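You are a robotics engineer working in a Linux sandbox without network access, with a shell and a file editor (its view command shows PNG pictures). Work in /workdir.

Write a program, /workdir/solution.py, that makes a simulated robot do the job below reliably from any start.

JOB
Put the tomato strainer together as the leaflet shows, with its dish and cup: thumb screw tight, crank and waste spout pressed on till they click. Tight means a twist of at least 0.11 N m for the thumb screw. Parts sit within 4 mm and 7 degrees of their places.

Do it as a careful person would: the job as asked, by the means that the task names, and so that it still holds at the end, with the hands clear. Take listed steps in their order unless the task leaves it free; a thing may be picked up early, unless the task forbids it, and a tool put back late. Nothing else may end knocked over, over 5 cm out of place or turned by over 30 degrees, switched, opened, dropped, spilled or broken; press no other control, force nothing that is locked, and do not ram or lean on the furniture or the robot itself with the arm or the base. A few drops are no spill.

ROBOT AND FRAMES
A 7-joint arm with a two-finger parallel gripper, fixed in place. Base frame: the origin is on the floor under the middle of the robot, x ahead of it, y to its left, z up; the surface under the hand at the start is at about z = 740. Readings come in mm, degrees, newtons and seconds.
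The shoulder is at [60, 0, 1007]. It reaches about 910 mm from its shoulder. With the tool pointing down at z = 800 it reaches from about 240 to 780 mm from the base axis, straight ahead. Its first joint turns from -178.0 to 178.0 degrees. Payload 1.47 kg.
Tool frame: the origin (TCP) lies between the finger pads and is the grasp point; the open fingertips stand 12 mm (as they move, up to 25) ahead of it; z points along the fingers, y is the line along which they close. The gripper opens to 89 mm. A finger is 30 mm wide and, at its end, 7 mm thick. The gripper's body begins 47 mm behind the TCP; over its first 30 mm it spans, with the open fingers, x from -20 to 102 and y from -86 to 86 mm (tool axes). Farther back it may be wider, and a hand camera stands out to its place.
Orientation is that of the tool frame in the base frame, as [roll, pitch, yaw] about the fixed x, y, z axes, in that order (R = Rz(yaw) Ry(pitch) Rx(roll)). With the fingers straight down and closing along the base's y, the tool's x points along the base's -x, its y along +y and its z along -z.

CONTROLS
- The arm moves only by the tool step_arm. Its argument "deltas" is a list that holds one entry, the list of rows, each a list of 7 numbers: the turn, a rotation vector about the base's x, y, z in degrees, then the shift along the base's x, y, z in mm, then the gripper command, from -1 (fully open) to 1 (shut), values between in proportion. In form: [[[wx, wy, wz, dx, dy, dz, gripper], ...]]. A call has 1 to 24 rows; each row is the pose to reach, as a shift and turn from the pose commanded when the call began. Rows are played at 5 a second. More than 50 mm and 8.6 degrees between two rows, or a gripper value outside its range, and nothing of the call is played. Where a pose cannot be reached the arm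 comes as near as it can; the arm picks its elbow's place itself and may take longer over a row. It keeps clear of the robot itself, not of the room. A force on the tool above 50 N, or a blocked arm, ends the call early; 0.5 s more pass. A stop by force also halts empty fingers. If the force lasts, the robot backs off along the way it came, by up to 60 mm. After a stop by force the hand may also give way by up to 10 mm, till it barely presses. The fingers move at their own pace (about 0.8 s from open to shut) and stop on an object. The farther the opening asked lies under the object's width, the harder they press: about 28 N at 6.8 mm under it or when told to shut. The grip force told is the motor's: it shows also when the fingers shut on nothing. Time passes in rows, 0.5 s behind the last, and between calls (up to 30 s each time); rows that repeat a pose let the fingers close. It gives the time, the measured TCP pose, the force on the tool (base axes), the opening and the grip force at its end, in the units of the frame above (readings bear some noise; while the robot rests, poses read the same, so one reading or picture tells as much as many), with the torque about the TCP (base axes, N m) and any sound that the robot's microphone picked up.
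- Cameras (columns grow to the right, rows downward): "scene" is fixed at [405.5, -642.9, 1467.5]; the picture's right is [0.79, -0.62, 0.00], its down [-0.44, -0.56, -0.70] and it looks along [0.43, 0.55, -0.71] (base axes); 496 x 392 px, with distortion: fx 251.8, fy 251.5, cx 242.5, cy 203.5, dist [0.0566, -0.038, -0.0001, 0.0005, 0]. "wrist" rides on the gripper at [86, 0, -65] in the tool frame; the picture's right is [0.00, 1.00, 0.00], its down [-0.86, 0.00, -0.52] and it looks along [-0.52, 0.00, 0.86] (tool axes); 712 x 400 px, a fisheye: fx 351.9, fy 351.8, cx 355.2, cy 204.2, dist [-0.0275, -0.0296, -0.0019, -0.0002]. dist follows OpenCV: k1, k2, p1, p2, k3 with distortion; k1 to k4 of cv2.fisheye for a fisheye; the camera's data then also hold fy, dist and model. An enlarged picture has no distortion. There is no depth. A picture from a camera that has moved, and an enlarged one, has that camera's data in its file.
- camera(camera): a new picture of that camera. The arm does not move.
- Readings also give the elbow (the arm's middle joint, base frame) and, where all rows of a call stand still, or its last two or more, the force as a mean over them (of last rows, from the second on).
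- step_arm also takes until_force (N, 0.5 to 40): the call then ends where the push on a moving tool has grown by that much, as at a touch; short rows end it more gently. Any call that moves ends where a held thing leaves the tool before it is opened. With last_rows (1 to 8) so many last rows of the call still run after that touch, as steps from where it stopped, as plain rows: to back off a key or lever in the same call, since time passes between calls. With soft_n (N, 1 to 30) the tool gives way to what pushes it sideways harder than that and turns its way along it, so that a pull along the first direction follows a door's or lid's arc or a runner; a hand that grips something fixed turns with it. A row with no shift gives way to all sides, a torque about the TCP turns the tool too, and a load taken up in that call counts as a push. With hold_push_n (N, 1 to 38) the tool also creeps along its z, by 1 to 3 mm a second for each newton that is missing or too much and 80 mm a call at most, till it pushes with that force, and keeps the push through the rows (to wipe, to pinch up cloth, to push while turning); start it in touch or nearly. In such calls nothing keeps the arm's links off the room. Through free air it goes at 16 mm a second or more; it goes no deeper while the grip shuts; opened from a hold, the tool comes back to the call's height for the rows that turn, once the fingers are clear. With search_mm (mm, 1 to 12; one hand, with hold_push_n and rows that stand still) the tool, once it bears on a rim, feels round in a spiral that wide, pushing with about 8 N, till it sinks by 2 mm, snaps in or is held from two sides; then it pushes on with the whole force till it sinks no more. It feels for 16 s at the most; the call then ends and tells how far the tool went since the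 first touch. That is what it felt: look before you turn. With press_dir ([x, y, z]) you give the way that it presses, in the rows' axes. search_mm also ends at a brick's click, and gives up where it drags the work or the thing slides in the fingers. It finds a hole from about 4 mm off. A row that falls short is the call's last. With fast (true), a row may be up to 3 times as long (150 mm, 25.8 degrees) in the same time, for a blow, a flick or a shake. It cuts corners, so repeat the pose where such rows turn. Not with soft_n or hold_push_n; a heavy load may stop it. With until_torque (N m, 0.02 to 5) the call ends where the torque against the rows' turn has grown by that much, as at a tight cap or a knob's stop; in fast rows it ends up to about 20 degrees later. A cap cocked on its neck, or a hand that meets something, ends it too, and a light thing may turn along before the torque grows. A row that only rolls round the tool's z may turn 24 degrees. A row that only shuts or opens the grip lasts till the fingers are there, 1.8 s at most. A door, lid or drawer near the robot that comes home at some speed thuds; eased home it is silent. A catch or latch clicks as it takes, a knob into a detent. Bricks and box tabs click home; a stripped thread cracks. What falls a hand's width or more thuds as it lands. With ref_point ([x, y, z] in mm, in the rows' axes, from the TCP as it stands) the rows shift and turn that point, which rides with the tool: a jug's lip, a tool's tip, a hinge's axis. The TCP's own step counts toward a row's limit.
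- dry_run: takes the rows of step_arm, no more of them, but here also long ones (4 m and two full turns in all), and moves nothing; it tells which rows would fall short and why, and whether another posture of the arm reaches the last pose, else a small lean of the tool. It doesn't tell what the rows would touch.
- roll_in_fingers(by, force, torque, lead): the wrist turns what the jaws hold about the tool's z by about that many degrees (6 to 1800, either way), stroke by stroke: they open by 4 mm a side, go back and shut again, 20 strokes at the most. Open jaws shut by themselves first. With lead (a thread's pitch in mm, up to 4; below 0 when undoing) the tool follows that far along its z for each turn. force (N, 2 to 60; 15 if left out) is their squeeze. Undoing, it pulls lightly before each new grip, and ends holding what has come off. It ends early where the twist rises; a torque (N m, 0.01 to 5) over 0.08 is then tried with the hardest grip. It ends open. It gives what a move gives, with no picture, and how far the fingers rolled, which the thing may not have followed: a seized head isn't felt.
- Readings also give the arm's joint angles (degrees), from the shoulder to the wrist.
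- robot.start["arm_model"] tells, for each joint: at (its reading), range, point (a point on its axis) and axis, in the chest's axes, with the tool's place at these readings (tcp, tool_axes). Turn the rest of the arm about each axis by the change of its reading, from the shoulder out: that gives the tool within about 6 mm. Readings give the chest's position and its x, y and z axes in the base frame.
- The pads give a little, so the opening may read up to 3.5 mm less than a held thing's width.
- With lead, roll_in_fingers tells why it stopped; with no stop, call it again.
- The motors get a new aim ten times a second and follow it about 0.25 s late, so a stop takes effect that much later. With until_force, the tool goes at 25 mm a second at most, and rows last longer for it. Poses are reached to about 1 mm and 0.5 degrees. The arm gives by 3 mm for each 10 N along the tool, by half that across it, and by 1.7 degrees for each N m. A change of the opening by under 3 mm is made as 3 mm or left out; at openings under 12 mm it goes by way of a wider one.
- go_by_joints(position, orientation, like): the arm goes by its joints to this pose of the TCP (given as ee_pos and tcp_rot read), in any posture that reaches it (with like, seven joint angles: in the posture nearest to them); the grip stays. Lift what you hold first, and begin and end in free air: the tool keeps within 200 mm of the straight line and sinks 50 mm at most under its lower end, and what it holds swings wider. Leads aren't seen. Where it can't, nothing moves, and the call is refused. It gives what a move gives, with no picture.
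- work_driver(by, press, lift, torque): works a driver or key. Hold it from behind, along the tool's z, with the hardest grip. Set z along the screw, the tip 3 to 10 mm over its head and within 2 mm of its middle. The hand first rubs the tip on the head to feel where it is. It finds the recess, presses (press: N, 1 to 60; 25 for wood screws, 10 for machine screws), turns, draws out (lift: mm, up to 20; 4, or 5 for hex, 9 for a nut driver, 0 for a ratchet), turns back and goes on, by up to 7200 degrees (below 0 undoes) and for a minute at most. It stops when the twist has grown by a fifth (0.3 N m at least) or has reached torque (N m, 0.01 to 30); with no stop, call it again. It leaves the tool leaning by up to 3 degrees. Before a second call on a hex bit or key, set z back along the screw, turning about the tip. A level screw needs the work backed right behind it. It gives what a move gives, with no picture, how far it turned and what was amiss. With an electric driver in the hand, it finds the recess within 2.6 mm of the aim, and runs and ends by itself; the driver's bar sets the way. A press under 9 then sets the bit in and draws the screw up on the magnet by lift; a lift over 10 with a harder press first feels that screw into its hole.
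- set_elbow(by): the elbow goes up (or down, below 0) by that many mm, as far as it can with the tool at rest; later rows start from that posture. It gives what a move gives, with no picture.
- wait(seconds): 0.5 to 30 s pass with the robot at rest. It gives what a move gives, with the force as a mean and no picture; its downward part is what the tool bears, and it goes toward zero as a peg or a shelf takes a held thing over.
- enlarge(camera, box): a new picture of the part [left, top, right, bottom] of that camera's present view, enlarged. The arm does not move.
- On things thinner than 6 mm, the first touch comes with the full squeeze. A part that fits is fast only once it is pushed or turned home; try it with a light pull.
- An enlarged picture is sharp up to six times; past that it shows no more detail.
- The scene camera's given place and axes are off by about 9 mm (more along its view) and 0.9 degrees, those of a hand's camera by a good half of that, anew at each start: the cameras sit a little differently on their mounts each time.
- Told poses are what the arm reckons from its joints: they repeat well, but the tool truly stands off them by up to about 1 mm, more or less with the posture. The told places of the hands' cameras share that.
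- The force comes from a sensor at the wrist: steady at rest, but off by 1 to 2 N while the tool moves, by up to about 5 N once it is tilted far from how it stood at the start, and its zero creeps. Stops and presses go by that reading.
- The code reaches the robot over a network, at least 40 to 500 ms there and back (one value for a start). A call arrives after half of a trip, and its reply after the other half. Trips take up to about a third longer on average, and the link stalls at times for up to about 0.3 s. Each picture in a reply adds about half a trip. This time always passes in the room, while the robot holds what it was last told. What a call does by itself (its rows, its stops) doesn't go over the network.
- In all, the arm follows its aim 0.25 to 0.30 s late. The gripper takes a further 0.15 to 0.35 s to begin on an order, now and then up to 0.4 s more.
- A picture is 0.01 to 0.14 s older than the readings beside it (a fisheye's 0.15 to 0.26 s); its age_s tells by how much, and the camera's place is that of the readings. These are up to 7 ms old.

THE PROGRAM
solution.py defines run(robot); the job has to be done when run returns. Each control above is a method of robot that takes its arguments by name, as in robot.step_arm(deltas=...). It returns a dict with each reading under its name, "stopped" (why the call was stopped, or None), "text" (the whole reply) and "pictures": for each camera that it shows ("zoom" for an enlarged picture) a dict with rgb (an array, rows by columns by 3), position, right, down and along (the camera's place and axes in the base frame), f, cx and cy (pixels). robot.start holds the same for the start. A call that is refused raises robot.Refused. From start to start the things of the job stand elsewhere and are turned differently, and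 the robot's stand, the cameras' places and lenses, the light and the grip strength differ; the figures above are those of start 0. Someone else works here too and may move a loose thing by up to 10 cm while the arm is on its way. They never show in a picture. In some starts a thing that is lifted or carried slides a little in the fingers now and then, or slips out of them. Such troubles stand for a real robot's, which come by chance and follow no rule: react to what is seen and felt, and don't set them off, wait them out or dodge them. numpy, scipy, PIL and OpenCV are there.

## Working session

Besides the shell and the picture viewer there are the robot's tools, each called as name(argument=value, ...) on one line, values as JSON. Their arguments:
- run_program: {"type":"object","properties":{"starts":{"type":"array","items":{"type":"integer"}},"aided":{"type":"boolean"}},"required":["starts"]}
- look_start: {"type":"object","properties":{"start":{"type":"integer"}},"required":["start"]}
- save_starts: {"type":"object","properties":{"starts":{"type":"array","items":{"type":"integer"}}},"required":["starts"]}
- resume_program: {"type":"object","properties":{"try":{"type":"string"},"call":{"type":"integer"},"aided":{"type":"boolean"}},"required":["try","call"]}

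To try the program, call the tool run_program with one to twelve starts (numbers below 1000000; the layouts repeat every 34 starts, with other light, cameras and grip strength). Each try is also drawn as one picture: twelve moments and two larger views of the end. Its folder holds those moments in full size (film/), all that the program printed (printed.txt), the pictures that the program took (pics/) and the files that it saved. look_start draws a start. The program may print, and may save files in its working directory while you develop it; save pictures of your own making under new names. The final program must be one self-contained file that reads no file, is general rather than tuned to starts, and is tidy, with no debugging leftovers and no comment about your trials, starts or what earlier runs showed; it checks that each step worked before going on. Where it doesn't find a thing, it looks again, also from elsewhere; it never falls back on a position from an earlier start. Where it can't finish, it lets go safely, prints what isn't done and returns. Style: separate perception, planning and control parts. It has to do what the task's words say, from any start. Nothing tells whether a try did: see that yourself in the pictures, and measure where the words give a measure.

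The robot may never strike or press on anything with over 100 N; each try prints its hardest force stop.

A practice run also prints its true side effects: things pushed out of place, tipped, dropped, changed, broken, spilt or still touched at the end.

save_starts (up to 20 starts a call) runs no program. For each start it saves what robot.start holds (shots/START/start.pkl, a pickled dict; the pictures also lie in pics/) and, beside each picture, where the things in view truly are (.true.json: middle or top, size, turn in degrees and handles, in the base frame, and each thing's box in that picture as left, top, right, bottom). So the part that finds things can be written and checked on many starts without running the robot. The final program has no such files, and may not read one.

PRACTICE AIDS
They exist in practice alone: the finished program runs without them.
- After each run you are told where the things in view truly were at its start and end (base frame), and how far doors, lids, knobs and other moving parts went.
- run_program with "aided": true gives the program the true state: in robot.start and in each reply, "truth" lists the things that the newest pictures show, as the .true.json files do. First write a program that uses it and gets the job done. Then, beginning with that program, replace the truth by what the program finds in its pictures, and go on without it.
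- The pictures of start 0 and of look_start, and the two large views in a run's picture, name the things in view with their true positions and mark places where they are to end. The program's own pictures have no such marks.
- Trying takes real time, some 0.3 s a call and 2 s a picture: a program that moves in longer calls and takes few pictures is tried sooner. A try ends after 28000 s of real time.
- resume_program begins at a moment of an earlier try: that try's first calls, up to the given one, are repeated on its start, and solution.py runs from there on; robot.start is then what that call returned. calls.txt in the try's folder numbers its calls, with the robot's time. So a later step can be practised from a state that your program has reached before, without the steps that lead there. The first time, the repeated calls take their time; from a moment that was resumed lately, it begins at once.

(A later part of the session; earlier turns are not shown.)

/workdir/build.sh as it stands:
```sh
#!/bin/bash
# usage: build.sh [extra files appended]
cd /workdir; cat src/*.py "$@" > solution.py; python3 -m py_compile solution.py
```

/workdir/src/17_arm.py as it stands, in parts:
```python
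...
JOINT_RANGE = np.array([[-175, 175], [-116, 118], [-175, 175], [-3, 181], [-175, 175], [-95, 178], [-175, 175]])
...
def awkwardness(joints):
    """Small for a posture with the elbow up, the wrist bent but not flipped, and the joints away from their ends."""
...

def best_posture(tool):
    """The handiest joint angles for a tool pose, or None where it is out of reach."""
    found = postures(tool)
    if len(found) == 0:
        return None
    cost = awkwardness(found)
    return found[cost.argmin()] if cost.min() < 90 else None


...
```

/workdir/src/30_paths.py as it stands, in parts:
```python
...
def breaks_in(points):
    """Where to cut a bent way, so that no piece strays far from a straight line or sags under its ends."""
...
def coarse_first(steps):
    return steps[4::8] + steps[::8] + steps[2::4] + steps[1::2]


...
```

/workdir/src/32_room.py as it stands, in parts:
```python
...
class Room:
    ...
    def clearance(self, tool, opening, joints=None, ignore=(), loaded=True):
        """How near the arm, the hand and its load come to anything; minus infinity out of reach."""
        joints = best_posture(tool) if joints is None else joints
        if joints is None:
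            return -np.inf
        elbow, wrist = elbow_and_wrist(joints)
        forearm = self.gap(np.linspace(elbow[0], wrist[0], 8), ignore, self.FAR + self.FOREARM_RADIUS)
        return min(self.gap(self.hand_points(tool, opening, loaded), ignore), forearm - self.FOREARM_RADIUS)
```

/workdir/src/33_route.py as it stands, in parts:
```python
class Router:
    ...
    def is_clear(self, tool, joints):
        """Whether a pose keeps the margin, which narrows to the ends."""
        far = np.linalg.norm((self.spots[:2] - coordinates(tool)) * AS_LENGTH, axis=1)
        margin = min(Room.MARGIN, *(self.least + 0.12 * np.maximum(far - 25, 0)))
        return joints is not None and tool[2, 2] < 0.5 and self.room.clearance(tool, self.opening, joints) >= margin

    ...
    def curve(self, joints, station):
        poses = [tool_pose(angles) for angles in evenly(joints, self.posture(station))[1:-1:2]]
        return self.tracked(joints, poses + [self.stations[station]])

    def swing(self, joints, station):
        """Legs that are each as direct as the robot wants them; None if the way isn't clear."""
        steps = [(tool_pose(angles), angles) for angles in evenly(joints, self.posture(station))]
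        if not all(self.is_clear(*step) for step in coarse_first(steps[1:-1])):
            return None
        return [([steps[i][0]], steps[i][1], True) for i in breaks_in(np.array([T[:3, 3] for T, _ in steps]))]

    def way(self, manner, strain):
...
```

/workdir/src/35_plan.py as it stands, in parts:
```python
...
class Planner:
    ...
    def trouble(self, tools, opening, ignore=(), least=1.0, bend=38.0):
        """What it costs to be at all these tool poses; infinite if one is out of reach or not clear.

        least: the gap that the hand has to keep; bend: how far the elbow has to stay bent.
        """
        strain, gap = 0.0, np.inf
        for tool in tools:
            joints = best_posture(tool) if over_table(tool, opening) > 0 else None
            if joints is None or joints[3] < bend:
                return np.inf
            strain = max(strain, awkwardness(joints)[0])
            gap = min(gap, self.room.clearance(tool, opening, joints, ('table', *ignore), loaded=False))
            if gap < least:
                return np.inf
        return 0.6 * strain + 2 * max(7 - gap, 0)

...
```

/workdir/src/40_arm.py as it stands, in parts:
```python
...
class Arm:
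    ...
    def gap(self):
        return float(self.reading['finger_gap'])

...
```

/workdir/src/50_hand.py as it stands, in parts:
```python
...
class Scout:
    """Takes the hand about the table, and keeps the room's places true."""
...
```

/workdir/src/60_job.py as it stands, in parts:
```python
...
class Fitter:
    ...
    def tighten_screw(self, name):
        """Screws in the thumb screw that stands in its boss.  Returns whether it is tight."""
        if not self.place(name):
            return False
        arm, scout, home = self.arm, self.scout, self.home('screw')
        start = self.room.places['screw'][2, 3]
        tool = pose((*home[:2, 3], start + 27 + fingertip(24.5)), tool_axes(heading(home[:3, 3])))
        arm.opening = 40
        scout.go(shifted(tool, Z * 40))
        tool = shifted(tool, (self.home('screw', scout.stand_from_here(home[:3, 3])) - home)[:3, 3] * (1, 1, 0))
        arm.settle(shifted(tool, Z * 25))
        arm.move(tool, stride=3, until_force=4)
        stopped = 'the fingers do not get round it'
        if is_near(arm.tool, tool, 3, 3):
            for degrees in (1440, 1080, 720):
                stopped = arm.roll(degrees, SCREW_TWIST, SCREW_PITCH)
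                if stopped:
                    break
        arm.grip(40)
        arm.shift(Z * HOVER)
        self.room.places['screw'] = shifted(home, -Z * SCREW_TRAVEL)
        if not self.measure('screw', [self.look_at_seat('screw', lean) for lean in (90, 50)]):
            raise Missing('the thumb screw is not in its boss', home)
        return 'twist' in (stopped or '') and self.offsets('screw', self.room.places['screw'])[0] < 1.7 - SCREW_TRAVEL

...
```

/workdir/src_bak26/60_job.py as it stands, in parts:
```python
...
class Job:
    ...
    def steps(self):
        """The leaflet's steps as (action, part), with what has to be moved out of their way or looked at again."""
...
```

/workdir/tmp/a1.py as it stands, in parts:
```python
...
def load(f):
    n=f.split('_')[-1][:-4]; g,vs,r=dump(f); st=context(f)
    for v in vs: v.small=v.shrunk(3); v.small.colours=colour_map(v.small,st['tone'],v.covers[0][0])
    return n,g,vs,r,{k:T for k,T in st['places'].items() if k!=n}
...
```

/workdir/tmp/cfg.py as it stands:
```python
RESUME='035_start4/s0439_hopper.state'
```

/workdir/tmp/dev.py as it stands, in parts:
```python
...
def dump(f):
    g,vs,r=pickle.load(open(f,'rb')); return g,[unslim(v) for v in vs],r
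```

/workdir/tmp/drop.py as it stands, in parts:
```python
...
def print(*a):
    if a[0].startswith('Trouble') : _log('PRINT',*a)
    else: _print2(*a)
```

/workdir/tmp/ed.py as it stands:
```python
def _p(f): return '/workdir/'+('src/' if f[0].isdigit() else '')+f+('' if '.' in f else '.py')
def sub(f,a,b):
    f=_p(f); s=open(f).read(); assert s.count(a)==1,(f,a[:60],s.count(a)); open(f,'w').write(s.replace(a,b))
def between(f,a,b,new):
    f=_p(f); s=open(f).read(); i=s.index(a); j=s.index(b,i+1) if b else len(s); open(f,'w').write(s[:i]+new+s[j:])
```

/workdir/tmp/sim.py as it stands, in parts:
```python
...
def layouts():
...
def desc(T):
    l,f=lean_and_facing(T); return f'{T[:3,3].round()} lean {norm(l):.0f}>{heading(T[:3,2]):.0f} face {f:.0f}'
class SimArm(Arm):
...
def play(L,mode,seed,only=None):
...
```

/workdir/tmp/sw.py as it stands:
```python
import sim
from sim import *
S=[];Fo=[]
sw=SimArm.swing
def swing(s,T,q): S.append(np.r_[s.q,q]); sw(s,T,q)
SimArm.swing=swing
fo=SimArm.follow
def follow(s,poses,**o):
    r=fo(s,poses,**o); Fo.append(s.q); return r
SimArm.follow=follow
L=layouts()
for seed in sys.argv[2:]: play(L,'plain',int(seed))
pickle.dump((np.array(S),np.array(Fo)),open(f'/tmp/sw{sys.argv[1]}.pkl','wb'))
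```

```bash
cd /workdir/tmp && export OMP_NUM_THREADS=1 && cat > e1.py <<'E'
from ed import *
sub('33_route','''        if not all(self.is_clear(*step) for step in coarse_first(steps[1:-1])):
            return None
        return [([steps[i][0]], steps[i][1], True) for i in breaks_in(np.array([T[:3, 3] for T, _ in steps]))]
''','''        ends = [steps[i] for i in breaks_in(np.array([T[:3, 3] for T, _ in steps]))]
        if any(is_cramped(angles) for _, angles in ends):  # the robot might pick another posture, and so another way
            return self.curve(joints, station)
        if not all(self.is_clear(*step) for step in coarse_first(steps[1:-1])):
            return None
        return [([T], angles, True) for T, angles in ends]
''')
sub('17_arm','''def best_posture(tool):''','''def is_cramped(joints):
    """Whether a joint is near the end of its range."""
    margin = np.array([15, 15, 15, 13, 20, 40, 15])
    return bool(np.any((joints < JOINT_RANGE[:, 0] + margin) | (joints > JOINT_RANGE[:, 1] - margin)))


def best_posture(tool):''')
sub('32_room','''        forearm = self.gap(np.linspace(elbow[0], wrist[0], 8), ignore, self.FAR + self.FOREARM_RADIUS)
''','''        forearm = self.gap(np.linspace(elbow[0], wrist[0], 8), set(ignore) - {'table'}, self.FAR + self.FOREARM_RADIUS)
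''')
sub('60_job',"for lean in (90, 50)]","for lean in (75, 40)]")
E
python3 e1.py; cat ../src/45_eyes.py; grep -n "def sight_seated" -A28 ../src/25_find.py
(timeout 570 python3 sw.py a 0 1 2 3 4 5 6 7 8 9 > s1.txt 2>&1 &  timeout 570 python3 sw.py b 11 12 13 14 15 16 17 18 19 > s2.txt 2>&1; wait); grep -v "lay " s1.txt s2.txt;  python3 sw2.py | head -21
```

```text
# =============================================================================
# Control: the hand's camera
# =============================================================================

class Eyes:
    """Takes pictures with the hand's camera."""
    FIELD = (75, 0), (635, 400)  # the part of the fisheye's picture that enlarges well

    def __init__(self, arm, room):
        self.arm, self.room = arm, room
        self.lens = arm.robot.start['pictures']['wrist']
        told = pose(self.lens['position'], axes_from(self.lens['along'], self.lens['right']))
        self.told_mount = self.mount = inverse(arm.tool) @ told
        self.tone = None

    def lens_here(self):
        return View(self.lens, self.arm.tool, self.mount)

    def sees(self, points):
        pixels = self.lens_here().project(points)
        return np.all(pixels == np.clip(pixels, *self.FIELD), axis=1).mean() > 0.8

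    def view(self, picture):
        axes = axes_from(picture['along'], picture['right']) @ self.told_mount[:3, :3].T
        tool = pose(self.arm.tool[:3, 3], axes)
        return View(picture, tool, self.mount, [(hand_shape(self.arm.gap), tool)])

    def tell_colours(self, views):
        if self.tone is None:
            self.tone = table_tone(views)
        for view in views:
            view.colours = colour_map(view, self.tone, view.covers[0][0])
        return views

    def wide(self):
        self.arm.rest()
        return self.view(self.arm.robot.camera(camera='wrist')['pictures']['wrist'])

    def close(self, name, points, margin=14.0):
        """An enlarged picture of some points of a thing, with a margin (mm) round them."""
        self.arm.rest()
        lens = self.lens_here()
        pixels = np.clip(lens.project(points), *self.FIELD)
        half = np.maximum(np.ptp(pixels, axis=0) / 2 + margin * lens.scale_at(points.mean(0)), 60)
        middle = (pixels.min(0) + pixels.max(0)) / 2
        box = np.clip([middle - half, middle + half], *self.FIELD).round().astype(int).ravel().tolist()
        view = self.view(self.arm.robot.enlarge(camera='wrist', box=box)['pictures']['zoom'])
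        things = {other: T for other, T in self.room.places.items() if other in SEATS or other == 'stand'}
        if self.room.load:
            things[self.room.load[0]] = view.tool @ self.room.load[1]
        sample = points[::len(points) // 150 + 1]
        view.covers += [(SHAPES[other], T) for other, T in things.items()
                        if other != name and SHAPES[other].hides(T, sample, view.eye).any()]
        return view


270:def sight_seated(name, guess, views):
271-    """A part in its seat, which leaves it little play but along and about its own z."""
272-    sideways = 3 if name in ('dish', 'cup', 'plunger') else 1.2
273-    guesses = [guess @ pose((0, 0, along)) for along in (0, 4, -4, 9, -9)]
274-    if name == 'crank':
275-        guesses = [guess @ pose(axes=rot(Z * spin)) for spin in (0, 8, -8, 18, -18, 35, -35, 60, -60, 90, -90)]
276-    spread = (12, 12, 3, 2, 2, 12) if name == 'crank' else (sideways, sideways, 4, 2, 2, 12)
277-    return sight(SHAPES[name], guesses, views, spread, guess[:3, :3], enough=0.85)
278-
279-
s1.txt:seed 0 layout 0 done 10 36s route 13s {}
s1.txt:seed 1 layout 1 done 10 26s route 13s {}
s1.txt:seed 2 layout 2 done 10 21s route 12s {}
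s1.txt:seed 3 layout 3 done 10 41s route 19s {}
s1.txt:     Trouble with the spout: the arm was stopped on its way: unreachable.
s1.txt:     unreachable [381. 114. 885.] lean 75>-0 face -0
s1.txt:seed 4 layout 4 done 10 23s route 12s {}
s1.txt:seed 5 layout 5 done 10 31s route 13s {}
s1.txt:seed 6 layout 6 done 10 23s route 10s {}
s1.txt:seed 7 layout 7 done 10 31s route 12s {}
s1.txt:seed 8 layout 8 done 10 30s route 13s {}
s1.txt:seed 9 layout 9 done 10 27s route 13s {}
s2.txt:seed 11 layout 11 done 10 26s route 12s {}
s2.txt:seed 12 layout 12 done 10 29s route 14s {}
s2.txt:seed 13 layout 13 done 10 34s route 15s {}
s2.txt:     Trouble with the screw: the plunger keeps the hand from the screw.
s2.txt:seed 14 layout 14 done 10 26s route 13s {}
s2.txt:seed 15 layout 15 done 10 31s route 12s {}
s2.txt:seed 16 layout 16 done 10 27s route 11s {}
s2.txt:seed 17 layout 17 done 10 30s route 14s {}
s2.txt:seed 18 layout 18 done 10 21s route 10s {}
s2.txt:seed 19 layout 19 done 10 22s route 11s {}
         30   40   50   60   70   80   90  100  110  120  130  140  150  160  170
  -90     .    .    .    .    .    .    .    .    .    .    .    .    .    .    .
  -80     .    .    .    .    .    .    .    .    .    .    .    .    .    .    .
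  -70     .    .    .    .    .    .    .    .    .    .    .    .    .    .    .
  -60     .    .    .    .    .    .    .    2    2    5    3   11    9    .    .
  -50     .    .    .    .    .    .    .    3    5    3    1    6    8    7    .
  -40     .    .    .    .    .    .    .    .    1    3    1    4    4    3    .
  -30     .    .    .    .    .    .    .    1    3    .    2    5    2    1    .
  -20     .    .    .    .    .    .    .    .    .    1    2   15    5    4    .
  -10     .    .    .    .    .    .    4    7    7    7    4   14    3    2    .
    0     .    .    .    .    .    .    5    4   18    8   10    5    2    1    .
   10     .    .    1    .    2    .    5    6   12    4    9    5    8    2    .
   20     .    .    .    2    2    3    4    .    1    9   15   14    7    7    .
   30     .    .    5    .    .    1    2    3   21   32   38   22   10    3    .
   40     1    .    .    .    5    4    2    9   32    9   12   23   20    1    .
   50     .    .    3    2    2    .    9   34   29   33   20   17    3    .    .
   60     .    .    2    2    3   28   28   19    1    1    .    .    .    .    .
   70     2    2   12   21   24   11   16    5    .    1    .    .    .    .    .
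   80     2    6    2   12    4    .    .    .    .    .    .    .    .    .    .
   90     .    .    1    .    .    .    .    .    .    .    .    .    .    .    .
[60, 52, -15, 139, 49, -88, 16] (134, 101, 244, 232, 281, 64)
```

```bash
cd /workdir/tmp && export OMP_NUM_THREADS=1 && cat > e1.py <<'E'
from ed import *
sub('35_plan','strain = max(strain, awkwardness(joints)[0])','strain = max(strain, awkwardness(joints)[0] + 60 * is_cramped(joints))')
E
python3 e1.py
cat > sw.py <<'E'
import sim
from sim import *
S=[];Fo=[]
sw=SimArm.swing
def swing(s,T,q): S.append(np.r_[s.q,q]); sw(s,T,q)
SimArm.swing=swing
go=Scout.go
def g(s,goal):
    go(s,goal); q=s.arm.q; Fo.append(q)
    if is_cramped(q): print('    cramped',desc(goal),q.round(),s.room.load and s.room.load[0],[f.name for f in __import__('traceback').extract_stack()[-4:-1]])
Scout.go=g
L=layouts()
for seed in sys.argv[2:]: play(L,'plain',int(seed))
pickle.dump((np.array(S),np.array(Fo)),open(f'/tmp/sw{sys.argv[1]}.pkl','wb'))
E
(timeout 570 python3 sw.py a 0 1 2 3 4 5 6 7 8 9 > s1.txt 2>&1 &  timeout 570 python3 sw.py b 11 12 13 14 15 16 17 18 19 > s2.txt 2>&1; wait); cat s1.txt s2.txt | cut -c1-200
```

```text
    cramped [546.  65. 920.] lean 60>-0 face -0 [  16.   -6.   -8.  143. -157.   18.  161.] None ['measure_screen', 'look_at_seat', 'face']
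seed 0 layout 0 done 10 34s route 12s {}
     lay screw
     lay plunger
    cramped [546.  65. 920.] lean 60>0 face 0 [  15.   -6.   -7.  143. -157.   18.  161.] None ['measure_screen', 'look_at_seat', 'face']
seed 1 layout 1 done 10 23s route 10s {}
     lay plunger
seed 2 layout 2 done 10 18s route 9s {}
    cramped [425. 260. 869.] lean 65>-0 face -0 [ 71.  28.  -3. 148.  70. -62.  -4.] None ['is_seated', 'look_at_seat', 'face']
seed 3 layout 3 done 10 30s route 10s {}
     lay screw
     lay plunger
seed 4 layout 4 done 10 20s route 9s {}
    cramped [572.  95. 945.] lean 20>-0 face -0 [  -0.   24.   19.   89.  163.  -50. -155.] None ['is_seated', 'look_at_seat', 'face']
    cramped [ 486.  269. 1012.] lean 65>-0 face -0 [ 10.  14.  53. 133.  79. -63. -44.] None ['is_seated', 'look_at_seat', 'face']
seed 5 layout 5 done 10 31s route 12s {}
     lay screw
     lay hopper
seed 6 layout 6 done 10 20s route 8s {}
     lay hopper
seed 7 layout 7 done 10 29s route 11s {}
     lay screw
     lay plunger
    cramped [511.  96. 862.] lean 75>0 face 0 [ 49.  41. -24. 158.  24. -82.  22.] None ['level_spout', 'look_at_seat', 'face']
seed 8 layout 8 done 10 28s route 11s {}
     lay screw
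     lay hopper
    cramped [476. 261. 870.] lean 65>-0 face -0 [ 67.  30.  -8. 143.  63. -58.  -5.] None ['is_seated', 'look_at_seat', 'face']
    cramped [442. 309. 873.] lean 65>-0 face -0 [ 77.  32.  -8. 136.  76. -57. -12.] None ['is_seated', 'look_at_seat', 'face']
    cramped [447. 115. 920.] lean 60>-0 face -0 [ 54.  -1. -11. 171.  48. -53.  -9.] None ['measure_screen', 'look_at_seat', 'face']
seed 9 layout 9 done 10 25s route 11s {}
     lay hopper
seed 11 layout 11 done 10 25s route 11s {}
     lay screw
    cramped [475. 261. 869.] lean 65>-0 face -0 [ 67.  30.  -7. 143.  63. -58.  -5.] None ['is_seated', 'look_at_seat', 'face']
    cramped [442. 309. 873.] lean 65>-0 face -0 [ 65.  32.   4. 135.  74. -63. -14.] None ['is_seated', 'look_at_seat', 'face']
    cramped [446. 115. 920.] lean 60>-0 face -0 [ 55.  -1. -11. 171.  48. -53.  -9.] None ['measure_screen', 'look_at_seat', 'face']
seed 12 layout 12 done 10 29s route 13s {}
     lay screw
    cramped [522. 108. 889.] lean 20>0 face 0 [   7.   17.   14.  107.  163.  -38. -149.] None ['is_seated', 'look_at_seat', 'face']
    cramped [466. 146. 881.] lean 65>0 face 0 [ 13.  24.  30. 162.  44. -75.  -8.] None ['is_seated', 'look_at_seat', 'face']
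    cramped [461. 146. 862.] lean 75>0 face 0 [ 87.  48. -39. 163.  40. -69.  38.] None ['level_spout', 'look_at_seat', 'face']
    cramped [ 436.  320. 1013.] lean 60>0 face 0 [ 70.  11.   0. 124. 100. -56. -54.] None ['is_seated', 'look_at_seat', 'face']
    cramped [ 435.  320. 1012.] lean 65>0 face 0 [ 60.  13.  12. 127.  91. -61. -45.] None ['is_seated', 'look_at_seat', 'face']
seed 13 layout 13 done 10 30s route 11s {}
     Trouble with the screw: the plunger keeps the hand from the screw.
     lay plunger
     lay screw
    cramped [432. -54. 848.] lean 65>-0 face -0 [ -26.  -15.   14.  171.  161.   43. -168.] None ['is_seated', 'look_at_seat', 'face']
    cramped [442. 159. 873.] lean 65>-0 face -0 [ 77.  24. -25. 166.  46. -62.  14.] None ['is_seated', 'look_at_seat', 'face']
    cramped [446. -35. 920.] lean 60>-0 face -0 [  26.  -33.  -42.  161. -171.   14.  147.] None ['measure_screen', 'look_at_seat', 'face']
seed 14 layout 14 done 10 24s route 11s {}
     lay hopper
    cramped [464.   8. 833.] lean 60>-0 face -0 [ 20.  29. -17. 170.  -0. -78.  10.] None ['is_seated', 'look_at_seat', 'face']
    cramped [476. 261. 870.] lean 65>-0 face -0 [ 68.  30.  -8. 143.  63. -58.  -5.] None ['is_seated', 'look_at_seat', 'face']
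    cramped [447. 115. 920.] lean 60>-0 face -0 [ 54.  -1. -10. 171.  48. -53.  -9.] None ['measure_screen', 'look_at_seat', 'face']
seed 15 layout 15 done 10 28s route 9s {}
     lay screw
     lay hopper
    cramped [436. 140. 973.] lean 55>0 face 0 [-15. -44.  39. 172. -27.  -8.  56.] None ['work', 'survey', 'face']
    cramped [439.  46. 860.] lean 60>0 face 0 [  26.  -18.  -20.  167. -161.   31.  162.] None ['is_seated', 'look_at_seat', 'face']
    cramped [463. -42. 833.] lean 60>0 face 0 [-32.  29.  19. 170.  -9. -76. -14.] None ['is_seated', 'look_at_seat', 'face']
    cramped [475. 212. 870.] lean 65>0 face 0 [ 43.  27.  10. 151.  54. -67.  -5.] None ['is_seated', 'look_at_seat', 'face']
    cramped [465.  -4. 881.] lean 65>0 face 0 [-30.  21.  30. 173.   2. -77. -11.] None ['is_seated', 'look_at_seat', 'face']
    cramped [478. -47. 890.] lean 60>25 face 25 [-26.  16. -14. 156. -70. -60.  11.] None ['level_spout', 'look_at_seat', 'face']
seed 16 layout 16 done 10 26s route 9s {}
     lay plunger
     lay hopper
seed 17 layout 17 done 10 25s route 9s {}
     lay screw
seed 18 layout 18 done 10 21s route 10s {}
    cramped [442. 308. 872.] lean 65>-0 face -0 [ 73.  32.  -4. 136.  75. -59. -13.] None ['is_seated', 'look_at_seat', 'face']
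    cramped [446. 114. 919.] lean 60>-0 face -0 [ 55.  -1. -12. 171.  48. -53.  -9.] None ['measure_screen', 'look_at_seat', 'face']
seed 19 layout 19 done 10 19s route 9s {}
```

```bash
cd /workdir
echo "DROP_P=0.3; DROP_SEED=1" > tmp/cfg.py; ./build.sh tmp/cfg.py tmp/devlog.py tmp/drop.py
```

```text
(no output)
```

run_program(starts=[3,47,48,50,9,12], aided=true)

```text
start 3: the program ran to its end; ended at 897 s after 401 calls; force stops 0; side effects: none; picture: runs/040_start3/film.png
truly, at the start (base frame, mm): pulp dish middle [537.0, -316.0, 761.0], turned -171.0 degrees; skins cup middle [656.0, 27.0, 766.0], turned -140.0 degrees; strainer auger middle [362.0, 73.0, 787.0], turned -91.0 degrees; strainer screen middle [359.0, -140.0, 786.0], turned -91.0 degrees; shaft bushing middle [364.0, 231.0, 786.0], turned -91.0 degrees; strainer hopper middle [715.0, 408.0, 784.0], turned -155.0 degrees; strainer plunger middle [574.0, 368.0, 804.0], turned -11.0 degrees; thumb screw middle [534.0, 543.0, 752.0], turned -147.0 degrees; strainer crank middle [478.0, 346.0, 751.0], turned -165.0 degrees; waste spout middle [357.0, -265.0, 786.0], turned -117.0 degrees
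truly, at the end (base frame, mm): pulp dish middle [520.0, 95.0, 775.0], turned 90.0 degrees; skins cup middle [520.0, 8.0, 780.0], turned 145.0 degrees; strainer screen middle [520.0, 113.0, 844.0], turned 162.0 degrees; shaft bushing middle [520.0, 261.0, 844.0], turned -180.0 degrees; strainer hopper middle [520.0, 220.0, 923.0], turned -163.0 degrees; strainer plunger middle [521.0, 220.0, 941.0], turned -26.0 degrees; thumb screw middle [520.0, 157.0, 888.0], turned -53.0 degrees; strainer crank middle [519.0, 308.0, 810.0], turned 2.0 degrees; waste spout middle [521.0, 45.0, 844.0], turned 179.0 degrees; drying rest middle [360.0, -23.0, 763.0], turned -91.0 degrees
The strainer is put together.

start 47: the program ran to its end; ended at 1895 s after 909 calls; force stops 0; side effects: none; picture: runs/040_start47/film.png
truly, at the start (base frame, mm): pulp dish middle [609.0, -225.0, 761.0], turned -85.0 degrees; skins cup middle [672.0, -110.0, 766.0], turned -4.0 degrees; strainer auger middle [430.0, 223.0, 787.0], turned -93.0 degrees; strainer screen middle [418.0, 10.0, 786.0], turned -93.0 degrees; shaft bushing middle [439.0, 381.0, 786.0], turned -93.0 degrees; strainer hopper middle [628.0, 544.0, 784.0], turned -115.0 degrees; strainer plunger middle [405.0, 641.0, 808.0], turned -92.0 degrees; thumb screw middle [400.0, 743.0, 752.0], turned -55.0 degrees; strainer crank middle [451.0, 476.0, 751.0], turned -159.0 degrees; waste spout middle [411.0, -114.0, 786.0], turned -120.0 degrees; drying rest middle [425.0, 128.0, 763.0], turned -93.0 degrees
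truly, at the end (base frame, mm): pulp dish middle [570.0, 197.0, 775.0], turned -90.0 degrees; skins cup middle [570.0, 108.0, 780.0], turned 43.0 degrees; strainer screen middle [570.0, 213.0, 844.0], turned 0.0 degrees; shaft bushing middle [570.0, 361.0, 844.0], turned 180.0 degrees; strainer hopper middle [570.0, 320.0, 923.0], turned 146.0 degrees; strainer plunger middle [570.0, 320.0, 941.0], turned -73.0 degrees; thumb screw middle [570.0, 257.0, 888.0], turned 0.0 degrees; strainer crank middle [572.0, 408.0, 810.0], turned 180.0 degrees; waste spout middle [570.0, 145.0, 842.0], turned 141.0 degrees; drying rest middle [425.0, 128.0, 763.0], turned -93.0 degrees
The strainer is put together.

start 48: the program ran to its end; ended at 1422 s after 603 calls; force stops 0; side effects: none; picture: runs/040_start48/film.png
truly, at the start (base frame, mm): pulp dish middle [644.0, -404.0, 761.0], turned -7.0 degrees; skins cup middle [584.0, -266.0, 766.0], turned 97.0 degrees; strainer auger middle [403.0, -101.0, 787.0], turned -93.0 degrees; strainer screen middle [393.0, -314.0, 786.0], turned -93.0 degrees; shaft bushing middle [411.0, 57.0, 786.0], turned -93.0 degrees; strainer hopper middle [681.0, 171.0, 784.0], turned 97.0 degrees; strainer plunger middle [708.0, 294.0, 804.0], turned -153.0 degrees; thumb screw middle [503.0, 205.0, 752.0], turned 72.0 degrees; strainer crank middle [400.0, 194.0, 751.0], turned -163.0 degrees; waste spout middle [387.0, -439.0, 786.0], turned -119.0 degrees; drying rest middle [399.0, -197.0, 763.0], turned -93.0 degrees
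truly, at the end (base frame, mm): pulp dish middle [571.0, -55.0, 775.0], turned -90.0 degrees; skins cup middle [570.0, -142.0, 780.0], turned 54.0 degrees; strainer screen middle [570.0, -37.0, 844.0], turned 0.0 degrees; shaft bushing middle [570.0, 111.0, 844.0], turned 179.0 degrees; strainer hopper middle [570.0, 70.0, 923.0], turned 119.0 degrees; strainer plunger middle [570.0, 71.0, 941.0], turned 132.0 degrees; thumb screw middle [570.0, 7.0, 888.0], turned -111.0 degrees; strainer crank middle [568.0, 158.0, 810.0], turned 0.0 degrees; waste spout middle [570.0, -105.0, 842.0], turned 145.0 degrees; drying rest middle [399.0, -197.0, 763.0], turned -93.0 degrees
The strainer is put together.

start 50: the program ran to its end; ended at 863 s after 433 calls; force stops 0; side effects: none; picture: runs/040_start50/film.png
truly, at the start (base frame, mm): pulp dish middle [616.0, -339.0, 761.0], turned 175.0 degrees; skins cup middle [507.0, -299.0, 766.0], turned 35.0 degrees; strainer auger middle [411.0, 21.0, 787.0], turned -92.0 degrees; strainer screen middle [403.0, -192.0, 786.0], turned -92.0 degrees; shaft bushing middle [417.0, 179.0, 786.0], turned -92.0 degrees; strainer hopper middle [658.0, 279.0, 784.0], turned -48.0 degrees; strainer plunger middle [524.0, 313.0, 804.0], turned 25.0 degrees; thumb screw middle [493.0, 398.0, 752.0], turned -29.0 degrees; strainer crank middle [384.0, 287.0, 751.0], turned 169.0 degrees; waste spout middle [399.0, -317.0, 786.0], turned -119.0 degrees; peg block middle [400.0, 472.0, 752.0], turned -90.0 degrees
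truly, at the end (base frame, mm): pulp dish middle [570.0, 45.0, 775.0], turned 90.0 degrees; skins cup middle [570.0, -43.0, 780.0], turned -86.0 degrees; strainer screen middle [570.0, 63.0, 844.0], turned 160.0 degrees; shaft bushing middle [570.0, 211.0, 844.0], turned 1.0 degrees; strainer hopper middle [570.0, 170.0, 923.0], turned -39.0 degrees; strainer plunger middle [570.0, 169.0, 941.0], turned 9.0 degrees; thumb screw middle [570.0, 107.0, 888.0], turned -57.0 degrees; strainer crank middle [570.0, 258.0, 810.0], turned 1.0 degrees; waste spout middle [570.0, -5.0, 844.0], turned 136.0 degrees; drying rest middle [407.0, -75.0, 763.0], turned -92.0 degrees
The strainer is put together.

start 9: the program ran to its end; ended at 959 s after 454 calls; force stops 0; side effects: none; picture: runs/040_start9/film.png
truly, at the start (base frame, mm): pulp dish middle [570.0, -246.0, 761.0], turned -171.0 degrees; skins cup middle [566.0, -94.0, 766.0], turned 97.0 degrees; strainer auger middle [387.0, 48.0, 787.0], turned -94.0 degrees; strainer screen middle [371.0, -165.0, 786.0], turned -94.0 degrees; shaft bushing middle [399.0, 205.0, 786.0], turned -95.0 degrees; strainer hopper middle [673.0, 246.0, 784.0], turned 113.0 degrees; strainer plunger middle [525.0, 551.0, 804.0], turned -85.0 degrees; thumb screw middle [551.0, 451.0, 752.0], turned -69.0 degrees; strainer crank middle [508.0, 359.0, 751.0], turned 149.0 degrees; waste spout middle [362.0, -290.0, 786.0], turned -121.0 degrees; drying rest middle [380.0, -48.0, 763.0], turned -94.0 degrees
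truly, at the end (base frame, mm): pulp dish middle [570.0, 95.0, 778.0], turned 89.0 degrees; skins cup middle [570.0, 8.0, 780.0], turned 163.0 degrees; strainer screen middle [570.0, 113.0, 844.0], turned 19.0 degrees; shaft bushing middle [570.0, 261.0, 844.0], turned 0.0 degrees; strainer hopper middle [570.0, 220.0, 923.0], turned -171.0 degrees; strainer plunger middle [571.0, 220.0, 941.0], turned -62.0 degrees; thumb screw middle [570.0, 157.0, 888.0], turned 169.0 degrees; strainer crank middle [570.0, 308.0, 810.0], turned 2.0 degrees; waste spout middle [570.0, 45.0, 844.0], turned 142.0 degrees; drying rest middle [381.0, -48.0, 763.0], turned -94.0 degrees
The strainer is put together.

start 12: the program ran to its end; ended at 1234 s after 560 calls; force stops 0; side effects: none; picture: runs/040_start12/film.png
truly, at the start (base frame, mm): pulp dish middle [631.0, -186.0, 761.0], turned -17.0 degrees; skins cup middle [547.0, -353.0, 766.0], turned -162.0 degrees; strainer auger middle [381.0, 133.0, 787.0], turned -81.0 degrees; strainer screen middle [413.0, -78.0, 786.0], turned -81.0 degrees; shaft bushing middle [357.0, 289.0, 786.0], turned -82.0 degrees; strainer hopper middle [658.0, 208.0, 784.0], turned 99.0 degrees; strainer plunger middle [624.0, 418.0, 804.0], turned -100.0 degrees; thumb screw middle [419.0, 664.0, 752.0], turned -164.0 degrees; strainer crank middle [419.0, 379.0, 751.0], turned 166.0 degrees; waste spout middle [431.0, -202.0, 786.0], turned -108.0 degrees
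truly, at the end (base frame, mm): pulp dish middle [570.0, 96.0, 775.0], turned -91.0 degrees; skins cup middle [571.0, 7.0, 780.0], turned 172.0 degrees; strainer screen middle [570.0, 113.0, 844.0], turned 22.0 degrees; shaft bushing middle [570.0, 262.0, 844.0], turned 179.0 degrees; strainer hopper middle [570.0, 220.0, 923.0], turned 123.0 degrees; strainer plunger middle [571.0, 220.0, 941.0], turned 133.0 degrees; thumb screw middle [570.0, 157.0, 888.0], turned -73.0 degrees; strainer crank middle [569.0, 308.0, 810.0], turned 1.0 degrees; waste spout middle [570.0, 45.0, 844.0], turned 180.0 degrees; drying rest middle [394.0, 38.0, 763.0], turned -81.0 degrees
The strainer is put together.
```

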